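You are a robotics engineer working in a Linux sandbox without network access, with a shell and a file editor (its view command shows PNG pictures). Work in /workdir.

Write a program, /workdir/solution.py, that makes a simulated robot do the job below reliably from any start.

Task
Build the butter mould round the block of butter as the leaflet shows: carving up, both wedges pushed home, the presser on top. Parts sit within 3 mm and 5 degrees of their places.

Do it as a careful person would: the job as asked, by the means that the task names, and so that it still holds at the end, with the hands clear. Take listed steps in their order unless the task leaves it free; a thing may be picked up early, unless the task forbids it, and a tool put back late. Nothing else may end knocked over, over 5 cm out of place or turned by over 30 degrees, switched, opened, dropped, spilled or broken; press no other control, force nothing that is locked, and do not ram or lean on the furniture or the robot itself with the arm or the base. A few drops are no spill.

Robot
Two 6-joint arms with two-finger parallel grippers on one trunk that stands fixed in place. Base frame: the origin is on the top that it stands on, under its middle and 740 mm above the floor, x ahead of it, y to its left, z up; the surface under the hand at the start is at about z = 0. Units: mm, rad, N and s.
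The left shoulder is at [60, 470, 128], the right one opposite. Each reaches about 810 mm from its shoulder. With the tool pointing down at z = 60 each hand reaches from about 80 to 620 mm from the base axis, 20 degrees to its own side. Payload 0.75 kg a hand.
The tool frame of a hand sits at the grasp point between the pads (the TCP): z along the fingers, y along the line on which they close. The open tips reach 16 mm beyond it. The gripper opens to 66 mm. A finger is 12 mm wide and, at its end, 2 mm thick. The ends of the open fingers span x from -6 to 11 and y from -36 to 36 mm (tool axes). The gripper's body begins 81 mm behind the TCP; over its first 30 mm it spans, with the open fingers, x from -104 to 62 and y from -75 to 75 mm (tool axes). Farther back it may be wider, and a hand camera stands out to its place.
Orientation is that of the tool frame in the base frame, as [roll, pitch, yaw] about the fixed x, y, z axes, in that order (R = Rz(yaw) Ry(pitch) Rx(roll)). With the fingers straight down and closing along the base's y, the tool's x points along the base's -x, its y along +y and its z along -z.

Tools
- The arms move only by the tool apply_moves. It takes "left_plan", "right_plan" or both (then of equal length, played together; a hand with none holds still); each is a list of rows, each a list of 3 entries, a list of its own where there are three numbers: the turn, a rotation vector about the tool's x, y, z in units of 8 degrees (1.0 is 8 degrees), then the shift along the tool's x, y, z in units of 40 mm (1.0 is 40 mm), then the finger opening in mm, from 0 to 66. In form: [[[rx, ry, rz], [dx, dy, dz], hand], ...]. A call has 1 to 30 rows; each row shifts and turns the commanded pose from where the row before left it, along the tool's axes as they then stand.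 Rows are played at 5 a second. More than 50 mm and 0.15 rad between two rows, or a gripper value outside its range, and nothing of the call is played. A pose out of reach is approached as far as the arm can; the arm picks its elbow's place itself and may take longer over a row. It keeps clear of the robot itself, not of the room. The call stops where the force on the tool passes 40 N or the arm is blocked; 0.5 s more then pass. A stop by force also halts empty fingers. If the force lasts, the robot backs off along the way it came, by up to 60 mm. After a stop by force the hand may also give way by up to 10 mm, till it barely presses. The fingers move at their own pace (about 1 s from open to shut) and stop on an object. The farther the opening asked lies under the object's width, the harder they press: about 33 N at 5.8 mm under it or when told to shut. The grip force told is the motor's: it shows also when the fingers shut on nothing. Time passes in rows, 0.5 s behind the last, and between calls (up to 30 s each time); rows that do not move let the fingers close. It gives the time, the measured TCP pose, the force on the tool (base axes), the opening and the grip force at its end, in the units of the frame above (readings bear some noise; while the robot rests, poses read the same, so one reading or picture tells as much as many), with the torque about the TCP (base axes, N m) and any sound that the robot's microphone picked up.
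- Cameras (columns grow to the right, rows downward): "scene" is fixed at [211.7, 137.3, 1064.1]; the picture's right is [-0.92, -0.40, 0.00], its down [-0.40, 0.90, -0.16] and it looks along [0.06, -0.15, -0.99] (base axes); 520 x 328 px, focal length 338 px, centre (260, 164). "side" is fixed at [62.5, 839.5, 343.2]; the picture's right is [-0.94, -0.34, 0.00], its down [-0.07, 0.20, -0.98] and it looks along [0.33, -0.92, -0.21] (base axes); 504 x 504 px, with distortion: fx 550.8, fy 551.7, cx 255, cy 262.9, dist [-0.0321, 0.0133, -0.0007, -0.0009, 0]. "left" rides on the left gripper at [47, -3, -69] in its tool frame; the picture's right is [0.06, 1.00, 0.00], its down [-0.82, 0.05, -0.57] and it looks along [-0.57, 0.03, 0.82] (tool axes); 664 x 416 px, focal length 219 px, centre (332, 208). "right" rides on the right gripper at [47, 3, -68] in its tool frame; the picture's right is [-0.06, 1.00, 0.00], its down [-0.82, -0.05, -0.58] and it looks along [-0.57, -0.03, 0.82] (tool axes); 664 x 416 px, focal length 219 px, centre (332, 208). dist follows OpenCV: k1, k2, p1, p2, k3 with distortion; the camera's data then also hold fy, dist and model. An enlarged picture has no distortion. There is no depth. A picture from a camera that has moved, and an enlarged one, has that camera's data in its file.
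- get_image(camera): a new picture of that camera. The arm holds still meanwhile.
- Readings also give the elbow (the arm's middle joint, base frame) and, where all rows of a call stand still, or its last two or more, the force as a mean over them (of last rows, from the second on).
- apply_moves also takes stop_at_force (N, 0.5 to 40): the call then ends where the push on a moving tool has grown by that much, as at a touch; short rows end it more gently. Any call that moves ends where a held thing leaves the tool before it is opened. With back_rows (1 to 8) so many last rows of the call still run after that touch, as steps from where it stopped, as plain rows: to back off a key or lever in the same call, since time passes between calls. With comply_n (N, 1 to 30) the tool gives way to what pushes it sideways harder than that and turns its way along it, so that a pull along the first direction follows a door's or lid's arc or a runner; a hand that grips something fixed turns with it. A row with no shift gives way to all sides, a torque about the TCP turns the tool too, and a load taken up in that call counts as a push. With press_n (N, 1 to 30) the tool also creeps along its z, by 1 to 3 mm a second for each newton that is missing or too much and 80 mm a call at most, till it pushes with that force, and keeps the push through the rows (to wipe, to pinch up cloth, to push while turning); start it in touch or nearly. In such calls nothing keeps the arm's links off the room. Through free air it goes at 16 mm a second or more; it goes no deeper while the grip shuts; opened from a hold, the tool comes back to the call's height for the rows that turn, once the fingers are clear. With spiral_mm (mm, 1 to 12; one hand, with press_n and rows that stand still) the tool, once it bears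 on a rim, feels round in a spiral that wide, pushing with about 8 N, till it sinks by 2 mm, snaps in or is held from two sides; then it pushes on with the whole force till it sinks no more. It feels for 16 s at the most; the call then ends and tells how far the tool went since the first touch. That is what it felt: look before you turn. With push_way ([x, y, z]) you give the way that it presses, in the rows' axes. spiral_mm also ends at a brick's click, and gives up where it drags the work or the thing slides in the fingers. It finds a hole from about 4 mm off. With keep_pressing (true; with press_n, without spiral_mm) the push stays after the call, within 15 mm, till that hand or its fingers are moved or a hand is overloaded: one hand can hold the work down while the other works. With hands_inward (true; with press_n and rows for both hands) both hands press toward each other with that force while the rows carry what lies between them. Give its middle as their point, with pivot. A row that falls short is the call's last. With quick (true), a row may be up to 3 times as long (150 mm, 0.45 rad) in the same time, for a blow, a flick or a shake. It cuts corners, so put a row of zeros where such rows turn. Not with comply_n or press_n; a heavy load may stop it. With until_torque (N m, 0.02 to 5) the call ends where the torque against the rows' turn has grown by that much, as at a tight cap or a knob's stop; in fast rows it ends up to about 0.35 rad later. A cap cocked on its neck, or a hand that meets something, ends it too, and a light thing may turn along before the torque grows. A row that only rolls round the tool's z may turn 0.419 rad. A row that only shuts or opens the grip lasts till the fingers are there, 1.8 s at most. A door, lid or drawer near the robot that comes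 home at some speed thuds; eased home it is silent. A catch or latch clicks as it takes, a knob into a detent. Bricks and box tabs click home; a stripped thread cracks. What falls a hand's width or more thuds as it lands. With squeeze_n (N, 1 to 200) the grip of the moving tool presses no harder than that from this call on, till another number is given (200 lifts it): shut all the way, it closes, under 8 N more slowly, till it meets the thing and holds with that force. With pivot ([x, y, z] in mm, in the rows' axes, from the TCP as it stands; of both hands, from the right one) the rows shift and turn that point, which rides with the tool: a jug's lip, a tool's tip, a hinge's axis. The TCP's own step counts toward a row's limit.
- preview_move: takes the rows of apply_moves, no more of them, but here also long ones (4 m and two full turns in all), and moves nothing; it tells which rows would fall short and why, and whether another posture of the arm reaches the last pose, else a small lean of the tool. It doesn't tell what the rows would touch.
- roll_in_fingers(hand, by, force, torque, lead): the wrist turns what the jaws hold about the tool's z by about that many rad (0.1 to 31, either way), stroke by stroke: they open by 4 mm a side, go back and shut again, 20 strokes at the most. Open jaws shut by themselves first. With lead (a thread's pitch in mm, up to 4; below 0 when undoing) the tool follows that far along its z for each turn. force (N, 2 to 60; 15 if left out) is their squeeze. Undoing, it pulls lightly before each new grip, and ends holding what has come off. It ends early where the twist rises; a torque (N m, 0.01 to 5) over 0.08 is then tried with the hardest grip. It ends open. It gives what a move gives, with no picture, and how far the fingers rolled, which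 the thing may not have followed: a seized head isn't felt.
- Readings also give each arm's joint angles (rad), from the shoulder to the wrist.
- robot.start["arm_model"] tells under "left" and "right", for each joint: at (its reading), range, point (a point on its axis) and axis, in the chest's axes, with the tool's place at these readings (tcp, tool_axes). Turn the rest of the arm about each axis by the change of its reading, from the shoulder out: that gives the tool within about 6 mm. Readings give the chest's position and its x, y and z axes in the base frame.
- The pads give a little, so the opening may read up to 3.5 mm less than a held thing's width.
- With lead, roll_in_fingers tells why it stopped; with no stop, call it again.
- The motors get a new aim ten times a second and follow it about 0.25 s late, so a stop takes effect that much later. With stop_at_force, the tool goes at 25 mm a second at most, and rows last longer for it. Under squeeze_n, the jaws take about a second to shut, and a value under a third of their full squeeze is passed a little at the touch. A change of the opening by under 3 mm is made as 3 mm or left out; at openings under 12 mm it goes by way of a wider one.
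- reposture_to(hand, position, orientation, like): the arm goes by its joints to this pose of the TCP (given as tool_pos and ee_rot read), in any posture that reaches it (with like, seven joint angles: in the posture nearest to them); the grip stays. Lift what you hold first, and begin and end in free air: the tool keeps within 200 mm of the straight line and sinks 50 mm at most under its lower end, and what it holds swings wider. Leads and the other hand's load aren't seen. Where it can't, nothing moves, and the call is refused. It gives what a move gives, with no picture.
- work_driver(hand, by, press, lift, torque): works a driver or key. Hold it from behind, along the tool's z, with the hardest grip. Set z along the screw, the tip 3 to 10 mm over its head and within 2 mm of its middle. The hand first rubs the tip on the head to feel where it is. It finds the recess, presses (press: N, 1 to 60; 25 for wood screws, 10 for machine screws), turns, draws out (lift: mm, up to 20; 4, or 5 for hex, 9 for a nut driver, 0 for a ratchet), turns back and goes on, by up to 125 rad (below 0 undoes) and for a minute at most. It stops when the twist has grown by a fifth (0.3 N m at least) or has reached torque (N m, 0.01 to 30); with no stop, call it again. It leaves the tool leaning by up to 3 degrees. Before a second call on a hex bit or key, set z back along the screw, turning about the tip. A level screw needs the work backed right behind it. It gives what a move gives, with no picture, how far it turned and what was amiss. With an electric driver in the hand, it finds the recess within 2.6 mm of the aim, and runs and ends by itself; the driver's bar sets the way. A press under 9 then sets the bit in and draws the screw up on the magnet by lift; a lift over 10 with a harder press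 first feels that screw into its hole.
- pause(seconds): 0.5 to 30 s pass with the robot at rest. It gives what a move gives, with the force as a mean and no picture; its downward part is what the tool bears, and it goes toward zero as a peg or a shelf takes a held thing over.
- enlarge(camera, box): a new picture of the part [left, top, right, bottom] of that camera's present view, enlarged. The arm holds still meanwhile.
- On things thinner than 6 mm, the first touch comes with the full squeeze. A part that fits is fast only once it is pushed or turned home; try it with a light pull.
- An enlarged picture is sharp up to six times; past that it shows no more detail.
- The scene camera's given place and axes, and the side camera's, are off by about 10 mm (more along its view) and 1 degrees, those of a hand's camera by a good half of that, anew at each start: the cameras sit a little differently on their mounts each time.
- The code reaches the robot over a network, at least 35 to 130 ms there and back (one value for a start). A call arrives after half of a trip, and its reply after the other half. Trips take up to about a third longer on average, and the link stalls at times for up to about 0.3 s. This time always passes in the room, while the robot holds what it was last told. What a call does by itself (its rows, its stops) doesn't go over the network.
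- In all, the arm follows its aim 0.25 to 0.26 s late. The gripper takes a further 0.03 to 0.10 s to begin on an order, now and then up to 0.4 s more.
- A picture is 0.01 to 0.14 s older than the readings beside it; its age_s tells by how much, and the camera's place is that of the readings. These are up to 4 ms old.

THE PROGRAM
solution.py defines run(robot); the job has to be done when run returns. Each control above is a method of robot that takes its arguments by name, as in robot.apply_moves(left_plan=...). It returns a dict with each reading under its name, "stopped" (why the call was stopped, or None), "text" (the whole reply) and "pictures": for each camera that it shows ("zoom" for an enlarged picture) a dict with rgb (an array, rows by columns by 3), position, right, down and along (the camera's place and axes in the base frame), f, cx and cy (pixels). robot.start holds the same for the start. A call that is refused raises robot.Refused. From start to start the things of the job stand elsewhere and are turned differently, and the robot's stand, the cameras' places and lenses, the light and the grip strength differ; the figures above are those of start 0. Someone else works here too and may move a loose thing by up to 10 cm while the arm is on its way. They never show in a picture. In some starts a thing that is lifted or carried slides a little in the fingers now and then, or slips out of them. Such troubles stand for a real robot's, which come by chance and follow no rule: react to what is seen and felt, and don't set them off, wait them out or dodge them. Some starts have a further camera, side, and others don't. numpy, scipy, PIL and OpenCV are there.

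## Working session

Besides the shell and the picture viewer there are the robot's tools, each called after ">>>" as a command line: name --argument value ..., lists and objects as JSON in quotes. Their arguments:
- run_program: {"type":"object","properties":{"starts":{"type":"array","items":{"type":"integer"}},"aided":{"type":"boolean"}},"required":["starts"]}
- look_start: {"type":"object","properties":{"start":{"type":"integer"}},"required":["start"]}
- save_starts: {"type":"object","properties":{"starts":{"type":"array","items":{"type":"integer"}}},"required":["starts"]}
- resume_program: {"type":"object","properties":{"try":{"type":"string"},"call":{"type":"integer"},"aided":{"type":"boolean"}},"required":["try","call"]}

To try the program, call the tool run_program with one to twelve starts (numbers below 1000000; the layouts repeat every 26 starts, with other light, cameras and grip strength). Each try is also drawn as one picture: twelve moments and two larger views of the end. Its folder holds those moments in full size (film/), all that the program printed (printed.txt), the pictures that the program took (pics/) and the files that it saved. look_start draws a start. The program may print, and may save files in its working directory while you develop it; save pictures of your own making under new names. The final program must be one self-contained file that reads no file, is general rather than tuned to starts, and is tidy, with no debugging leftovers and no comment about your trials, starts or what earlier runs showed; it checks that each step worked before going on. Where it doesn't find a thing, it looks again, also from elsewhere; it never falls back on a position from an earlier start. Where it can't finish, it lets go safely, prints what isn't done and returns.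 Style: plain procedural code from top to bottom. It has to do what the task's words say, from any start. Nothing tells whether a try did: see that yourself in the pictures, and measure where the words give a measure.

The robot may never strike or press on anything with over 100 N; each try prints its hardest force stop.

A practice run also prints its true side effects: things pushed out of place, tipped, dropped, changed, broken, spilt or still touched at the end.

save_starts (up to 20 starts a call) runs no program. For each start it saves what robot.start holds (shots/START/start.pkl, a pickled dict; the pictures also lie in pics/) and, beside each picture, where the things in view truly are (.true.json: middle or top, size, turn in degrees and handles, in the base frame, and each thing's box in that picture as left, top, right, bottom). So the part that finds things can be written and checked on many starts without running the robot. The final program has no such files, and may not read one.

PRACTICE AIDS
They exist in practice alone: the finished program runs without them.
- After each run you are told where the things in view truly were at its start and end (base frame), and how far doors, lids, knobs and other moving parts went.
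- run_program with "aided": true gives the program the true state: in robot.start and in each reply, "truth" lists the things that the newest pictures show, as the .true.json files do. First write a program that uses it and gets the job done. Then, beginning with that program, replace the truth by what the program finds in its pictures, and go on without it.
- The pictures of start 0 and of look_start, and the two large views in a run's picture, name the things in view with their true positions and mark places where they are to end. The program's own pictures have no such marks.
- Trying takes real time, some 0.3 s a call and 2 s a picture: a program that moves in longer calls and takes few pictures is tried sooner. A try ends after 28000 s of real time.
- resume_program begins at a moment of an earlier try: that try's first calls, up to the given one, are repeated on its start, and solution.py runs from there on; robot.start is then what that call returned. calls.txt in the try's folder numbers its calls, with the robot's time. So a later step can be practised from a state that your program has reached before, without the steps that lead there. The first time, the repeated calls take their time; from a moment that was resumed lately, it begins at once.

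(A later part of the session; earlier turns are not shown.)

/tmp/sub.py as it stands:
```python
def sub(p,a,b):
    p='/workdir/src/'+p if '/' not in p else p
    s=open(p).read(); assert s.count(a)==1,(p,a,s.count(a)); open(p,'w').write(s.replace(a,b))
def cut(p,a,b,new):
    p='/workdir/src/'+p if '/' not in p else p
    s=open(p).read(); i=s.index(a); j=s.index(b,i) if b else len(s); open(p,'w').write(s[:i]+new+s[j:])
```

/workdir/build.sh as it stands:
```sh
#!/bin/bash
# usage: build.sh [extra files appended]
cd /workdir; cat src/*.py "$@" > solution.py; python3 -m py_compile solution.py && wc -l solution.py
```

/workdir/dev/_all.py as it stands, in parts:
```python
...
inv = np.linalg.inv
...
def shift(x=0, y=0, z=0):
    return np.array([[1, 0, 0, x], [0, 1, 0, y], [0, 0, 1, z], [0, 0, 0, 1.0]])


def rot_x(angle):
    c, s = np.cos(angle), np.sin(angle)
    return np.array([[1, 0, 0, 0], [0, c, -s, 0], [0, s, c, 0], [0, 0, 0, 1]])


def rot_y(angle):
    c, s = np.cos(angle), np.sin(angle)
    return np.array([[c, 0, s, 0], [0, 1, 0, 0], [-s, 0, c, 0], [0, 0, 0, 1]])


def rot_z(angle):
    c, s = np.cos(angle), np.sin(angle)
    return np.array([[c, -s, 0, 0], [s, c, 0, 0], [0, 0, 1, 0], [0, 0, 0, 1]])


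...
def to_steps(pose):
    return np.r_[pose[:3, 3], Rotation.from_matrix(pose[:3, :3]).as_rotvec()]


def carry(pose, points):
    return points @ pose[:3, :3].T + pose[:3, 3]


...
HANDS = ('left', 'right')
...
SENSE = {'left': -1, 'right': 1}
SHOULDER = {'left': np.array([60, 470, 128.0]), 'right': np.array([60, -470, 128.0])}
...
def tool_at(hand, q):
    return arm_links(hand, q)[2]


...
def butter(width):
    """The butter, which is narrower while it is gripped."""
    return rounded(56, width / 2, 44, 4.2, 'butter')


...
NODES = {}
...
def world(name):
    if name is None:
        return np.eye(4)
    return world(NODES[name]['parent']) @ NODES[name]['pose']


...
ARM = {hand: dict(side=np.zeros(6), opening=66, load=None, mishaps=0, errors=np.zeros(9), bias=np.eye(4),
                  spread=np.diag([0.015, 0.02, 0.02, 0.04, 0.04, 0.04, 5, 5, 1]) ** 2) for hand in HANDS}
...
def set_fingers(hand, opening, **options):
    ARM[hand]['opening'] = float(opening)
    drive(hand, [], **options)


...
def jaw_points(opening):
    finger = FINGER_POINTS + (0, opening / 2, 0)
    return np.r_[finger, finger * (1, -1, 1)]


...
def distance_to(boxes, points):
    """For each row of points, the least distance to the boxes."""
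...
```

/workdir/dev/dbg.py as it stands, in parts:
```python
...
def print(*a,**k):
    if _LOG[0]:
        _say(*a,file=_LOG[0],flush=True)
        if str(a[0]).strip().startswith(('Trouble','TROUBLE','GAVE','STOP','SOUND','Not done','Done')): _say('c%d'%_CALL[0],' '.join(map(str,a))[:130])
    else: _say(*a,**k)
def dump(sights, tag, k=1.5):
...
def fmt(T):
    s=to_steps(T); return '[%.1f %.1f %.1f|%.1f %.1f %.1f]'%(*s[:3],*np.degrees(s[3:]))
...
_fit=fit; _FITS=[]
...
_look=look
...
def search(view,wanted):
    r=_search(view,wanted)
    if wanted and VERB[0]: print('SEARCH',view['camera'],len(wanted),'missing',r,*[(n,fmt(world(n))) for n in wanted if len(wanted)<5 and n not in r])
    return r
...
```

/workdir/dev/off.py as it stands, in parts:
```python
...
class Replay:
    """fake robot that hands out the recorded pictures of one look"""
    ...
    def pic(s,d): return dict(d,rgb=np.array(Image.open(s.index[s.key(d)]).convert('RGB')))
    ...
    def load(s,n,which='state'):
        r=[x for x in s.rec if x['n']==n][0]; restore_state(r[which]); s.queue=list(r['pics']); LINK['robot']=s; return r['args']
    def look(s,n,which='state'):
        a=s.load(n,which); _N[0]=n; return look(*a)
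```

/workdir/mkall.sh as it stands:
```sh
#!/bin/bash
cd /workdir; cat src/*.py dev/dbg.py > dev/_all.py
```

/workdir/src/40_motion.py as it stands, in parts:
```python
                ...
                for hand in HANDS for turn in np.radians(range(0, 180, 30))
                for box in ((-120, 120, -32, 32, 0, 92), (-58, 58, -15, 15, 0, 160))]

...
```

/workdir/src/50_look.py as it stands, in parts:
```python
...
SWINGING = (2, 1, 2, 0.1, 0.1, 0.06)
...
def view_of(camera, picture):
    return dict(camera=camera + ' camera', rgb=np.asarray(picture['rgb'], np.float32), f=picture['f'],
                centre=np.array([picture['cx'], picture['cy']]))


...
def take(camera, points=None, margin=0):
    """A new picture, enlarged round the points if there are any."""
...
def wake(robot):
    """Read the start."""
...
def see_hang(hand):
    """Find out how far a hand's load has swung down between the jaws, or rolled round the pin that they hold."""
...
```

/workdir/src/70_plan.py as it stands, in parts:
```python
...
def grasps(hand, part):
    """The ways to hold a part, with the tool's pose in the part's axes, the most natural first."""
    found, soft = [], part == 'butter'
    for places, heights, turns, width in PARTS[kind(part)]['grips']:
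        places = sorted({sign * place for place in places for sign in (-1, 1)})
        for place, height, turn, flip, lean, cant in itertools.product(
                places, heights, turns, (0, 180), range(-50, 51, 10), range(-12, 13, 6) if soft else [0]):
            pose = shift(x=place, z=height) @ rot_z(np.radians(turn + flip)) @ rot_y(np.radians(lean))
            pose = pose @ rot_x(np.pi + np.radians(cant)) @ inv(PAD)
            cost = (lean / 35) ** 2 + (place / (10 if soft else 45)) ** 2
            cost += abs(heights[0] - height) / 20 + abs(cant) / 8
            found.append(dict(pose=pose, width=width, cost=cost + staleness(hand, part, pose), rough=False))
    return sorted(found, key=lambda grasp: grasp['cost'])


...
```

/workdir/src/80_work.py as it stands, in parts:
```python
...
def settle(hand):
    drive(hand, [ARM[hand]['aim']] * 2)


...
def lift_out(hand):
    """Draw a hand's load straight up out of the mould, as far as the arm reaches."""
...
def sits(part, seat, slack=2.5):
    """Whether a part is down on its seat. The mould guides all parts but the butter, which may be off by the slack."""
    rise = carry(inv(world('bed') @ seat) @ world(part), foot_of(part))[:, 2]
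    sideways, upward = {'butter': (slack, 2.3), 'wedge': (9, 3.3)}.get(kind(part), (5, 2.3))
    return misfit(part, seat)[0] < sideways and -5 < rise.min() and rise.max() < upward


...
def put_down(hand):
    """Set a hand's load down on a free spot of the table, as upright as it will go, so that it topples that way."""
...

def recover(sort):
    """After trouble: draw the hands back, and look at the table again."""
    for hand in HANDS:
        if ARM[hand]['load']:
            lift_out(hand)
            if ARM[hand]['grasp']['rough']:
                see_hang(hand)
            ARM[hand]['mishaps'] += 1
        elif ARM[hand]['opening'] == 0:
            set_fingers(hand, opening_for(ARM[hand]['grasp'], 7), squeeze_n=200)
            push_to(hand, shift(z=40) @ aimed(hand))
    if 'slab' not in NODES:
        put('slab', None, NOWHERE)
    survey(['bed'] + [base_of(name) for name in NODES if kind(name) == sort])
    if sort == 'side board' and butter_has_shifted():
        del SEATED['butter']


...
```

```bash
cd /workdir; cat > dev/foot.py <<'E'


def run(robot):
    import re,pickle
    wake(robot); out=[]
    for hand,opening in (('right',66),('right',20),('left',66)):
      set_fingers(hand,opening); settle(hand); settle(hand)
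      now=tool_at(hand,ARM[hand]['q']); sg=SENSE[hand]
      def rows_to(poses,opening):
        rows=[];a=now
        for b in poses:
            s=to_steps(inv(a)@b); rows.append([(s[3:]/np.radians(8)).tolist(),(s[:3]/40).tolist(),opening]); a=b
        return rows
      for bearing in ((-25,0,22,45,70,85) if opening==66 else (45,)):
       line=[]
       for z,turn,lean,cant in [(z,t,0,0) for t in (90,0) for z in (18,46,80,120,160)]+[(z,90,l,c) for z in (21,46) for l,c in ((0,-12),(0,-25),(40,0),(-40,0),(40,-12))]+[(21,0,0,-20),(21,0,0,-40),(21,45,0,0)]:
        def pose(r,zz=z): return shift(*SHOULDER[hand][:2])@rot_z(sg*np.radians(bearing))@shift(r,0,zz)@rot_x(np.radians(lean))@rot_y(np.radians(-cant))@rot_z(np.radians(turn))@rot_y(np.pi)
        rs=np.arange(190,106,-3)
        rep=robot.preview_move(**{hand+'_plan':rows_to([pose(300,200),pose(260)]+[pose(r) for r in rs],opening)})
        m=re.search(r'rows? (\d+)',rep['text']); k=int(m[1])-3 if m else None
        body="robot's body" in rep['text']
        r=rs[k] if k is not None and k>=0 else -1
        line.append('%d%s'%(r,'' if body else '*')); out.append((hand,opening,bearing,z,turn,lean,cant,r,body,pose(r+1.5)))
       print(hand[0],opening,bearing,' '.join(line))
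    pickle.dump(out,open('foot.pkl','wb'))
E
./build.sh dev/foot.py
```

```text
2171 solution.py
```

>>> run_program --starts '[308]' --aided true

```text
start 308: the program ran to its end; ended at 35 s after 308 calls; force stops 0; side effects: none; picture: runs/050_start308/film.png
truly, at the start (base frame, mm): butter mould bed middle [395.0, -43.0, 32.0], turned 106.0 degrees; carved wheat plate middle [234.0, -62.0, 8.0], turned -84.0 degrees; block of cold butter middle [169.0, 303.0, 26.0], turned -147.0 degrees; grooved side board middle [389.0, 198.0, 61.0], turned -85.0 degrees; grooved side board middle [441.0, 203.0, 61.0], turned -85.0 degrees; end board middle [390.0, -301.0, 48.0], turned -2.0 degrees; end board middle [442.0, -303.0, 48.0], turned -2.0 degrees; wedge middle [346.0, -407.0, 57.0], turned -111.0 degrees; tie bar middle [213.0, -539.0, 8.0], turned 156.0 degrees; wedge middle [324.0, -465.0, 57.0], turned -111.0 degrees; tie bar middle [453.0, -570.0, 8.0], turned 66.0 degrees; presser middle [184.0, -236.0, 30.0], turned -110.0 degrees; short drying block middle [416.0, -302.0, 12.0], turned -92.0 degrees; wedge block middle [335.0, -436.0, 18.0], turned -111.0 degrees; long drying block middle [415.0, 201.0, 12.0], turned -85.0 degrees; butter slab middle [221.0, 236.0, 3.0], turned -107.0 degrees
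truly, at the end (base frame, mm): butter mould bed middle [395.0, -43.0, 32.0], turned 106.0 degrees; carved wheat plate middle [234.0, -62.0, 8.0], turned -84.0 degrees; block of cold butter middle [169.0, 303.0, 26.0], turned -147.0 degrees; grooved side board middle [389.0, 198.0, 61.0], turned -85.0 degrees; grooved side board middle [441.0, 203.0, 61.0], turned -85.0 degrees; end board middle [390.0, -301.0, 48.0], turned -2.0 degrees; end board middle [442.0, -303.0, 48.0], turned -2.0 degrees; wedge middle [346.0, -407.0, 57.0], turned -111.0 degrees; tie bar middle [213.0, -539.0, 8.0], turned 156.0 degrees; wedge middle [324.0, -465.0, 57.0], turned -111.0 degrees; tie bar middle [453.0, -570.0, 8.0], turned 66.0 degrees; presser middle [184.0, -236.0, 30.0], turned -110.0 degrees; short drying block middle [416.0, -302.0, 12.0], turned -92.0 degrees; wedge block middle [335.0, -436.0, 18.0], turned -111.0 degrees; long drying block middle [415.0, 201.0, 12.0], turned -85.0 degrees; butter slab middle [221.0, 236.0, 3.0], turned -107.0 degrees
r 66 -25 172 169 154 -1* -1* 130 124 118 -1* -1* 160 148 178 169 160 157 151 169 166 157 115 112 166
r 66 0 163 160 145 -1* -1* 130 124 115 -1* -1* 154 142 178 172 151 151 142 163 160 151 112 109 163
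r 66 22 169 166 151 -1* -1* 130 121 118 -1* -1* 157 145 166 169 154 154 148 163 166 151 112 112 169
r 66 45 169 166 151 -1* -1* 130 121 115 -1* -1* 157 148 169 166 157 154 148 166 163 157 112 109 166
r 66 70 163 160 145 -1* -1* 130 121 115 -1* -1* 151 139 172 172 151 148 139 160 157 148 109 109 157
r 66 85 163 163 148 -1* -1* 130 127 115 -1* -1* 151 142 169 178 145 151 142 154 163 142 112 109 166
r 20 45 145 142 127 -1* -1* 133 127 121 -1* -1* 133 124 172 166 136 130 124 142 148 133 115 112 151
l 66 -25 175 172 160 -1* -1* 160 130 121 -1* -1* 163 151 172 184 160 163 154 169 172 157 118 112 175
l 66 0 166 163 148 -1* -1* 133 127 118 -1* -1* 154 142 175 181 151 154 142 160 166 151 115 109 166
l 66 22 169 166 154 -1* -1* 130 121 118 -1* -1* 157 148 175 169 157 157 148 166 163 157 112 109 163
l 66 45 169 166 154 -1* -1* 130 124 118 -1* -1* 157 145 166 178 154 157 148 163 166 154 112 109 169
l 66 70 163 160 142 -1* -1* 142 121 112 -1* -1* 151 139 172 175 145 148 139 154 160 142 109 -1* 163
l 66 85 163 160 148 -1* -1* 151 124 115 -1* -1* 151 139 175 169 151 151 139 160 154 151 109 -1* 154
```

```bash
cd /workdir; ./mkall.sh; cat > /tmp/f1.py <<'E'
exec(open('/workdir/dev/off.py').read())
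out=[o for o in pickle.load(open('/workdir/runs/050_start308/foot.pkl','rb')) if o[8] and o[7]>0]
for R,H in ((120,92),(114,92),(112,92),(110,92),(108,92),(112,80),(114,70)):
    d={}
    for hand,opening,bearing,z,turn,lean,cant,r,body,pose in out:
        boxes=[(shift(*SHOULDER[hand][:2])@rot_z(t),(-R,R,-R*.268,R*.268,0,H)) for t in np.radians(range(0,180,30))]
        d.setdefault((z,turn,lean,cant),[]).append(distance_to(boxes,carry(pose,jaw_points(opening))[None])[0])
    print(R,H,' '.join('%d/%d'%(np.median(v),max(v)) for v in d.values()))
print(list(d))
E
python3 /tmp/f1.py
```

```text
120 92 -13/-6 -9/-3 -10/-4 -8/17 -9/-3 -9/-6 -11/-4 -13/-6 -7/13 -7/7 -11/-5 -10/-3 -12/-3 -9/-6 -9/-3 -12/-7 -13/-8 -17/-15 -13/-5
114 92 -7/0 -3/1 -6/1 -3/23 -3/0 -4/-1 -5/0 -7/0 -2/19 -3/13 -7/0 -5/1 -7/2 -5/0 -5/0 -7/-1 -9/-5 -14/-11 -8/0
112 92 -5/1 -1/1 -4/1 -1/25 -1/1 -2/0 -3/2 -5/1 0/21 -1/15 -5/1 -3/3 -5/4 -5/1 -4/2 -5/0 -8/-3 -12/-10 -6/2
110 92 -3/3 0/3 -4/2 0/27 0/1 0/1 -1/4 -4/3 1/23 0/17 -3/3 -1/5 -4/6 -3/3 -2/4 -3/2 -6/-1 -10/-8 -4/4
108 92 -1/5 0/5 -2/4 2/29 0/3 1/3 -1/6 -2/5 3/25 2/19 -2/5 0/7 -2/8 -1/5 -1/6 -1/4 -4/0 -9/-6 -3/6
112 80 -4/1 0/3 -2/5 -1/25 0/3 -1/1 -1/2 -5/1 2/21 1/15 -4/2 -2/4 -5/4 -3/2 -1/4 -4/1 -8/-3 -12/-10 -3/2
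114 70 -4/1 0/5 0/8 0/24 -1/3 -1/1 -3/0 -7/0 1/21 0/15 -5/0 -2/5 -7/2 -2/3 -1/6 -4/1 -9/-5 -14/-11 -2/5
[(18, 90, 0, 0), (46, 90, 0, 0), (80, 90, 0, 0), (18, 0, 0, 0), (46, 0, 0, 0), (80, 0, 0, 0), (21, 90, 0, -12), (21, 90, 0, -25), (21, 90, 40, 0), (21, 90, -40, 0), (21, 90, 40, -12), (46, 90, 0, -12), (46, 90, 0, -25), (46, 90, 40, 0), (46, 90, -40, 0), (46, 90, 40, -12), (21, 0, 0, -20), (21, 0, 0, -40), (21, 45, 0, 0)]
```

```bash
cd /workdir; cat > /tmp/e2.py <<'E'
exec(open('/tmp/sub.py').read())
sub('40_motion.py',"(-120, 120, -32, 32, 0, 92)","(-113, 113, -30, 30, 0, 92)")
sub('70_plan.py',"(place / (10 if soft else 45)) ** 2","(place / (7 if soft else 45)) ** 2")
cut('80_work.py','def recover(sort):','        elif ARM[hand][\'opening\'] == 0:','''def check_load(hand):
    """See how a hand's load sits. Butter that has swung between the jaws would soon fall, so it is set down."""
    ARM[hand]['mishaps'] += 1
    if ARM[hand]['grasp']['rough'] or not look([hand], ARM[hand]['load'], 0):
        see_hang(hand)
        if ARM[hand]['load'] == 'butter':
            put_down(hand)


def recover(sort):
    """After trouble: draw the hands back, and look at the table again."""
    for hand in HANDS:
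        if ARM[hand]['load']:
            lift_out(hand)
            check_load(hand)
''')
E
python3 /tmp/e2.py; ./mkall.sh; cat > /tmp/h1.py <<'E'
exec(open('/workdir/dev/off.py').read())
R=Replay('048_start306')
for n in (10,11,12):
    R.load(n); pic=R.pic(R.queue[0]); take=lambda *a,**k: view_of('left',pic)
    NODES['butter']['solids']=butter(ARM['left']['gap'])
    b=world('butter'); t=time.time(); VERB[0]=0; ok=_look(['left'],'butter',0); print(n,ARM['left']['gap'],'own look',ok,fmt(inv(b)@world('butter')))
    see_hang('left'); print('  hang',fmt(inv(b)@world('butter')),_fit([(take(),['butter'])],{'left grip':SWINGING},(1.5,)),'%.1f'%(time.time()-t))
E
cd /tmp; python3 /tmp/h1.py; cat /tmp/p1.py; python3 /tmp/p1.py 048_start306:64 048_start308:511 048_start301:$(grep -o "PLAN c[0-9]* butter" /workdir/runs/048_start301/log.txt | grep -o "[0-9]*")
```

```text
10 51.1 own look False [-0.0 0.0 0.0|0.0 -0.0 0.0]
  hang [-11.7 -5.5 -7.1|-5.8 17.8 -10.5] {'butter': np.float64(0.8562874251497006), 'all': np.float64(0.8562874251497006)} 2.8
11 51.1 own look False [0.0 -0.0 0.0|-0.0 0.0 -0.0]
  hang [0.0 -0.0 -0.0|0.0 0.0 0.0] {'butter': np.float64(0.0761904761904762), 'all': np.float64(0.0761904761904762)} 2.6
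12 51.1 own look False [0.0 0.0 0.0|-0.0 -0.0 -0.0]
  hang [-0.0 0.0 -0.0|0.0 -0.0 0.0] {'butter': np.float64(0.039603960396039604), 'all': np.float64(0.039603960396039604)} 2.8
exec(open('/workdir/dev/off.py').read())
VERB[0]=0
for a in sys.argv[1:]:
    run,c=a.split(':')
    restore_state(pickle.load(open(f'/workdir/runs/{run}/state{int(c):03d}.pkl','rb')))
    sort=steps_left()[0]
    parts = [name for name in NODES if kind(name) == sort and name not in SEATED]
    first = [name for name in parts if base_of(name) in HANDS + ('bed',)] or FALLEN.intersection(parts) or parts
    print(a,first,[(h,len(takings(h,p))) for h in HANDS for p in first])
    p=plan_carry(first,free_seats(sort)); print('   seat',p and p['seat'] is not None)
048_start306:64 ['butter'] [('left', 165), ('right', 0)]
PLAN c0 butter left 4.5 at[ 6. -0. 33.] z[-0.5 -0.2 -0.8] x[ 0.9 -0.  -0.5] 24s
   seat True
048_start308:511 ['tie bar 1'] [('left', 0), ('right', 0)]
PLAN c0 none for ['tie bar 1'] 0s
   seat None
048_start301:78 ['butter'] [('left', 551), ('right', 15)]
PLAN c0 butter right 5.8 at[ 6. -0. 33.] z[-0.8 -0.1 -0.6] x[ 0.6  0.  -0.8] 33s
   seat True
```

```bash
cd /workdir && ls && cat build.sh && wc -l src/*
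```

```text
__pycache__
b0.jpg
b2.jpg
b3.jpg
b4.jpg
b5.jpg
bak
build.sh
dev
m.png
m1.png
mkall.sh
mont.py
pics
res.sh
runs
shots
solution.py
src
start0
#!/bin/bash
# usage: build.sh [extra files appended]
cd /workdir; cat src/*.py "$@" > solution.py; python3 -m py_compile solution.py && wc -l solution.py
   120 src/10_base.py
   189 src/20_shapes.py
   208 src/30_vision.py
   346 src/40_motion.py
   223 src/50_look.py
   374 src/60_survey.py
   286 src/70_plan.py
   407 src/80_work.py
  2153 total
```

```bash
cd /workdir && cat src/70_plan*
```

```text
# ---------------------------------------------------------------- how the parts go together

# For each kind of part, in the leaflet's order:
#   seats    its places on the bed
#   hover    the height over the seat at which it is clear of the whole mould
#   entry    heights over the seat at which it is lined up on its way down
#   slack    how well it has to be lined up
#   press    how far below its seat the hand aims
#   grips    (places along it, heights, turns of the jaws, width between them)
#   squeeze  the grip force
PARTS = {
    'plate': dict(seats=[shift(z=18)], hover=58, entry=(11,), slack=1.2, press=3, squeeze=200,
                  grips=[((0, 15, 30, 42), (8,), (0,), 58)]),
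    'butter': dict(seats=[shift(z=33)], hover=45, entry=(5,), slack=1.4, press=0.5, squeeze=5.5,
                   grips=[((0, 6, 12), (33, 24), (0,), 53)]),
    'side board': dict(seats=[turn @ shift(y=36, z=12) for turn in (np.eye(4), HALF_TURN)], hover=105, entry=(70, 10),
                       slack=1.6, press=3, squeeze=200, grips=[((0, 22, 44), (72, 76), (0,), 12)]),
    'end board': dict(seats=[shift(x=x, z=18) @ rot_z(np.pi / 2) for x in (-65, 65)], hover=110, entry=(83,),
                      slack=1.5, press=3, squeeze=200, grips=[((0, 11, 22), (68, 72), (0,), 10)]),
    'wedge': dict(seats=[turn @ shift(y=45, z=18.3) @ rot_x(-0.058) for turn in (np.eye(4), HALF_TURN)], hover=100,
                  entry=(83, 49), slack=1.8, press=3, squeeze=200,
                  grips=[((0,), (87, 58), (0,), 13), ((0,), (87, 50), (90,), 24)]),
    'tie bar': dict(seats=[shift(x=x, z=97) @ rot_z(np.pi / 2) for x in (-80.3, 80.3)], hover=42, entry=(23,),
                    slack=1.2, press=3, squeeze=200, grips=[((0, 12, 24, 38), (8,), (0,), 16)]),
    'presser': dict(seats=[shift(z=77)], hover=55, entry=(23,), slack=0.8, press=0, squeeze=200,
                    grips=[((0,), (47,), (0, 45, 90, 135), 32)]),
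}
# The parts that are known to sit right, each with its seat.
SEATED = {}
# The grasps that have been tried: (hand, part, the tool's pose in the part's axes).
TRIED = []


def free_seats(sort):
    return [seat for seat in PARTS[sort]['seats'] if all(apart(seat, taken)[0] > 1 for taken in SEATED.values())]


def ways_round(part, seat):
    """A side board has its grooves inward; every other part fits both ways round."""
    return [seat] if kind(part) == 'side board' else [seat, seat @ HALF_TURN]


def staleness(hand, part, pose):
    """A cost for being like a grasp that has led to nothing before."""
    return sum(1.5 * np.exp(-(apart(tried, pose)[1] / 0.3) ** 2) for *who, tried in TRIED if who == [hand, part])


def grasps(hand, part):
    """The ways to hold a part, with the tool's pose in the part's axes, the most natural first."""
    found, soft = [], part == 'butter'
    for places, heights, turns, width in PARTS[kind(part)]['grips']:
        places = sorted({sign * place for place in places for sign in (-1, 1)})
        for place, height, turn, flip, lean, cant in itertools.product(
                places, heights, turns, (0, 180), range(-50, 51, 10), range(-12, 13, 6) if soft else [0]):
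            pose = shift(x=place, z=height) @ rot_z(np.radians(turn + flip)) @ rot_y(np.radians(lean))
            pose = pose @ rot_x(np.pi + np.radians(cant)) @ inv(PAD)
            cost = (lean / 35) ** 2 + (place / (7 if soft else 45)) ** 2
            cost += abs(heights[0] - height) / 20 + abs(cant) / 8
            found.append(dict(pose=pose, width=width, cost=cost + staleness(hand, part, pose), rough=False))
    return sorted(found, key=lambda grasp: grasp['cost'])


def rough_grasps(hand, part):
    """Ways to take a fallen part by whatever of it can be reached, to hand it over or to set it down anew."""
    pose, middle, found = world(part), middle_of(part), []
    for box, axis, flip in itertools.product(BOXES[kind(part)], range(3), (1, -1)):
        low, size = np.array(box[::2]), np.ptp(np.reshape(box, (3, 2)), axis=1)
        closing = flip * pose[:3, axis]
        if size[axis] > 58 or abs(closing[2]) > 0.95:
            continue
        level = np.cross((0, 0, 1), closing) / norm(closing[:2])
        down = frame(np.c_[level, closing, np.cross(level, closing)])
        places = [[extent / 2] if k == axis or extent < 26 else np.linspace(10, extent - 10, int(extent / 55) * 2 + 3)
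                  for k, extent in enumerate(size)]
        for spot, lean in itertools.product(carry(pose, low + list(itertools.product(*places))), range(-75, 76, 15)):
            tool = inv(pose) @ shift(*spot) @ down @ rot_y(np.radians(lean)) @ inv(PAD)
            lever = norm((spot - middle)[:2]) / (10 if part == 'butter' else 60)
            cost = 1 + (lean / 35) ** 2 + (closing[2] / 0.6) ** 2 + lever ** 2
            found.append(dict(pose=tool, width=size[axis], cost=cost + staleness(hand, part, tool), rough=True))
    return found


def cheapest(plans):
    return min(filter(None, plans), key=lambda plan: plan['cost'], default=None)


def opening_for(grasp, room):
    return min(66, grasp['width'] + 2 * room)


def strain(hand, tools, opening, boxes):
    """How awkward these tool poses are for the arm: near its limits or near things. Infinite if impossible."""
    path = [reach(hand, tool) for tool in tools]
    if any(q is None for q in path) or np.ptp(path, axis=0).max() > 1.2:
        return np.inf
    stretch = min(q[2] for q in path)
    limit = min(np.minimum(JOINT_HIGH - q, q - JOINT_LOW).min() for q in path)
    if stretch < 0.5 or limit < 0.07:
        return np.inf
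    room = min(clearance(hand, path, jaw_points(opening), boxes, False).min() + 2,
               clearance(hand, path, BODY_POINTS, boxes).min() - 8)
    if room < 2:
        return np.inf
    shortfalls = np.array([(12 - room) / 8, (4 - room) / 0.7, (0.95 - stretch) / 0.28, (0.2 - limit) / 0.15])
    return np.sum(np.maximum(shortfalls, 0) ** 2)


def backed(tool, distance):
    return tool @ shift(z=-distance)


def in_hand(hand):
    return inv(world(hand)) @ world(ARM[hand]['load'])


def lift_for(part):
    """How far a part has to go straight up to be clear of the things round it."""
    heights = np.arange(25, 150, 5)
    lifted = thing_points(part, world(part)) + np.outer(heights, (0, 0, 1))[:, None]
    room = distance_to(thing_boxes(name for name in things() if name != part), lifted)
    return heights[np.argmax(room > min(17, room.max() - 1))]


def takings(hand, part):
    """The grasps with which this hand can take a part, or the one with which it has it, the cheapest first.

    room is how far each jaw stays from the part on the way in. A roughly held part is lifted till it can swing down.
    """
    if base_of(part) in HANDS:
        return [dict(ARM[hand]['grasp'], pose=inv(in_hand(hand)), cost=0)] if base_of(part) == hand else []
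    boxes, clear, found = surroundings(hand, (), False), lift_for(part), []
    for grasp in grasps(hand, part) + (rough_grasps(hand, part) if part in FALLEN else []):
        for room, share, extra in ((11, 1, 0), (5, 1, 2), (5, 0.5, 5))[:2 + grasp['rough']]:
            tool, opening, lift = world(part) @ grasp['pose'], opening_for(grasp, room), clear
            if grasp['rough']:
                lift = max(lift, share * norm(corners_of([part]) - tool[:3, 3], axis=1).max() + 30)
            sunk = max(1.5 - carry(tool, jaw_points(opening))[:, 2].min(), 0)
            tool = shift(z=sunk) @ tool
            tools = [tool, backed(tool, 25), backed(tool, 55), shift(z=lift) @ tool]
            cost = strain(hand, tools, opening, boxes) if sunk < 3 else np.inf
            if cost < np.inf:
                cost += grasp['cost'] + extra
                found.append(dict(grasp, pose=inv(world(part)) @ tool, cost=cost, room=room, lift=lift))
                break
    return sorted(found, key=lambda grasp: grasp['cost'])


def seatings(hand, part, seat, choices, limit):
    """The ways for this hand to bring a part to a seat, as plans, the cheapest first."""
    boxes, found = surroundings(hand, [part], False), []
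    hover = PARTS[kind(part)]['hover']
    for grasp in (grasp for grasp in choices if not grasp['rough']):
        if len(found) >= limit and grasp['cost'] > found[limit - 1]['cost']:
            break
        for way in ways_round(part, seat):
            tool = world('bed') @ way @ grasp['pose']
            tools = [tool, backed(tool, 30), shift(z=hover / 2) @ tool, shift(z=hover) @ tool]
            cost = grasp['cost'] + strain(hand, tools, opening_for(grasp, 4), boxes)
            if cost < np.inf:
                found.append(dict(cost=cost, part=part, hand=hand, grasp=grasp, seat=way))
        found.sort(key=lambda plan: plan['cost'])
    return found[:limit]


def hands_apart(giving, taking):
    """The room between two hands that hold the same part."""
    boxes = hand_boxes(giving['pose'], giving['width'])
    tools = [backed(taking['pose'], distance) for distance in (0, 20, 45)]
    jaws = distance_to(boxes, np.array([carry(tool, jaw_points(taking['width'])) for tool in tools]))
    bodies = distance_to(boxes, np.array([carry(tool, BODY_POINTS) for tool in tools]))
    return min(jaws.min(), bodies.min() - 15)


def underside(giver, giving, taking):
    """The direction in a part that points down while it changes hands. On its pin it can tilt only a little."""
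    if not giving['rough']:
        return np.array([0, 0, -1.0])
    down = giving['pose'][:3, 2] + taking['pose'][:3, 2] + 1e-6
    down /= norm(down)
    if by_pin(giver):
        now = -world(ARM[giver]['load'])[2, :3]
        down = now + (down - now) * min(1, 0.35 / norm(down - now))
    return down / norm(down)


def plan_meeting(giver, part, giving, taking):
    """The best pose in the air for a part to change hands, or None."""
    taker, best = OTHER[giver], (2, None)
    tilt = Rotation.align_vectors([(0, 0, -1)], [underside(giver, giving, taking)])[0].as_matrix()
    boxes = surroundings(giver, [part], False)
    for x, y, z, turn in itertools.product((200, 300), (0, -90, 90), (110, 170, 230), np.radians(range(0, 360, 30))):
        pose = shift(x, y, z) @ rot_z(turn) @ frame(tilt)
        tool = pose @ giving['pose']
        cost = z / 400 + strain(giver, [tool, backed(tool, 45)], 40, boxes)
        if cost < best[0] and distance_to(boxes, thing_points(part, pose)[None])[0] > 40:
            others = boxes + arm_boxes(giver, reach(giver, tool))
            cost += strain(taker, [pose @ backed(taking['pose'], distance) for distance in (0, 55)], 66, others)
            if cost < best[0]:
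                best = (cost, pose)
    return best[1]


def handover_cost(giver, giving, ending):
    """The cost of both grasps, and more where a hand would have to lie nearly level."""
    down = underside(giver, giving, ending['grasp'])
    steepness = min(grasp['pose'][:3, 2] @ down for grasp in (giving, ending['grasp']))
    return 2 + giving['cost'] + ending['cost'] + (max(0.64 - steepness, 0) / 0.15) ** 2


def plan_handover(giver, part, choices, endings):
    """The best way for one hand to take a part and for the other one to get one of these holds of it, or None."""
    choices = [grasp for grasp in choices if part != 'butter' or not grasp['rough']]
    pairs = sorted(itertools.product(choices[:300], endings[:300]), key=lambda pair: handover_cost(giver, *pair))
    roomy = (pair for pair in pairs[:15000] if hands_apart(pair[0], pair[1]['grasp']) > 5)
    for giving, ending in itertools.islice(roomy, 30):
        meeting = plan_meeting(giver, part, giving, ending['grasp'])
        if meeting is not None:
            return dict(ending, cost=handover_cost(giver, giving, ending), giving=giving, meeting=meeting)
    return None


def plan_regrasp(giver, part, seats, choices):
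    """A handover that ends at no seat yet: if it can be, with a hold that lets the giver take the part back for one."""
    taker = OTHER[giver]
    holds = [dict(cost=grasp['cost'], part=part, hand=taker, grasp=grasp, seat=None) for grasp in grasps(taker, part)]
    finals = [plan['grasp'] for seat in seats for plan in seatings(giver, part, seat, grasps(giver, part), 20)]
    useful = [hold for hold in holds if any(hands_apart(hold['grasp'], final) > 10 for final in finals)]
    return plan_handover(giver, part, choices, useful) or plan_handover(giver, part, choices, holds)


def plan_carry(parts, seats):
    """The best way to bring one of these parts to the hardest of these seats, with one hand or with both."""
    choices = [(hand, part, takings(hand, part)) for hand in HANDS for part in parts]
    choices, best = [choice for choice in choices if choice[2]], []
    for seat in seats:
        plans = [plan for hand, part, found in choices for plan in seatings(hand, part, seat, found, 1)]
        if not plans or min(plan['cost'] for plan in plans) > 3.5:
            for hand, part, found in choices:
                endings = seatings(OTHER[hand], part, seat, grasps(OTHER[hand], part), 160)
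                plans.append(plan_handover(hand, part, found, endings))
        best.append(cheapest(plans))
    if any(best):
        return max(filter(None, best), key=lambda plan: plan['cost'])
    return cheapest(plan_regrasp(hand, part, seats, found) for hand, part, found in choices)


def blind_view(hand, points):
    """What an enlarged picture of these points would be like, without taking it."""
    view = WHOLE[hand]
    box = zoom_box(view, points, 8)
    scale = view['rgb'].shape[1] / (box[2] - box[0])
    return dict(view, f=view['f'] * scale, centre=(view['centre'] - box[:2]) * scale)


def plan_lookout(hand, part, seat, in_hand):
    """The posture from which the other hand best sees the part go into its seat, or None."""
    helper, entry = OTHER[hand], PARTS[kind(part)]['entry']
    kept = {name: dict(node) for name, node in NODES.items()}
    boxes = surroundings(helper, [part], False)
    for height in (PARTS[kind(part)]['hover'] + 10, 0, entry[-1]):
        tool = shift(z=height) @ world('bed') @ seat @ inv(in_hand)
        boxes += hand_boxes(tool, 40) + [(tool @ in_hand, BOXES[kind(part)][0])]
        if reach(hand, tool) is not None:
            boxes += arm_boxes(hand, reach(hand, tool))
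    move_node(hand, tool)
    attach(part, None, tool @ in_hand)
    names = [name for name in things('bed') if name != part] + [part]
    points = corners_of(names)

    def knowledge(each):
        view = blind_view(each, points)
        marks = edge_marks(view, names, 12)
        slopes = sensitivity(view, marks, [part, hand, helper])
        return slopes.T * np.where(norm(marks['change'], axis=1) > 0.2, 1, 0.2) @ slopes

    known = knowledge(hand) + np.diag(np.tile((2 * HAND_LEEWAY) ** -2, 3))
    best = (np.inf, None)
    for q in lookouts(helper, (tool @ in_hand)[:3, 3] * (0.5, 0.5, 1) + world('bed')[:3, 3] / 2, boxes):
        move_node(helper, true_pose(helper, q))
        doubt = np.diag(inv(known + knowledge(helper)))[:6] @ np.array([1, 1, 1, 50, 50, 50]) ** 2
        if doubt < best[0]:
            best = (doubt, q)
    NODES.update(kept)
    return best[1]
```

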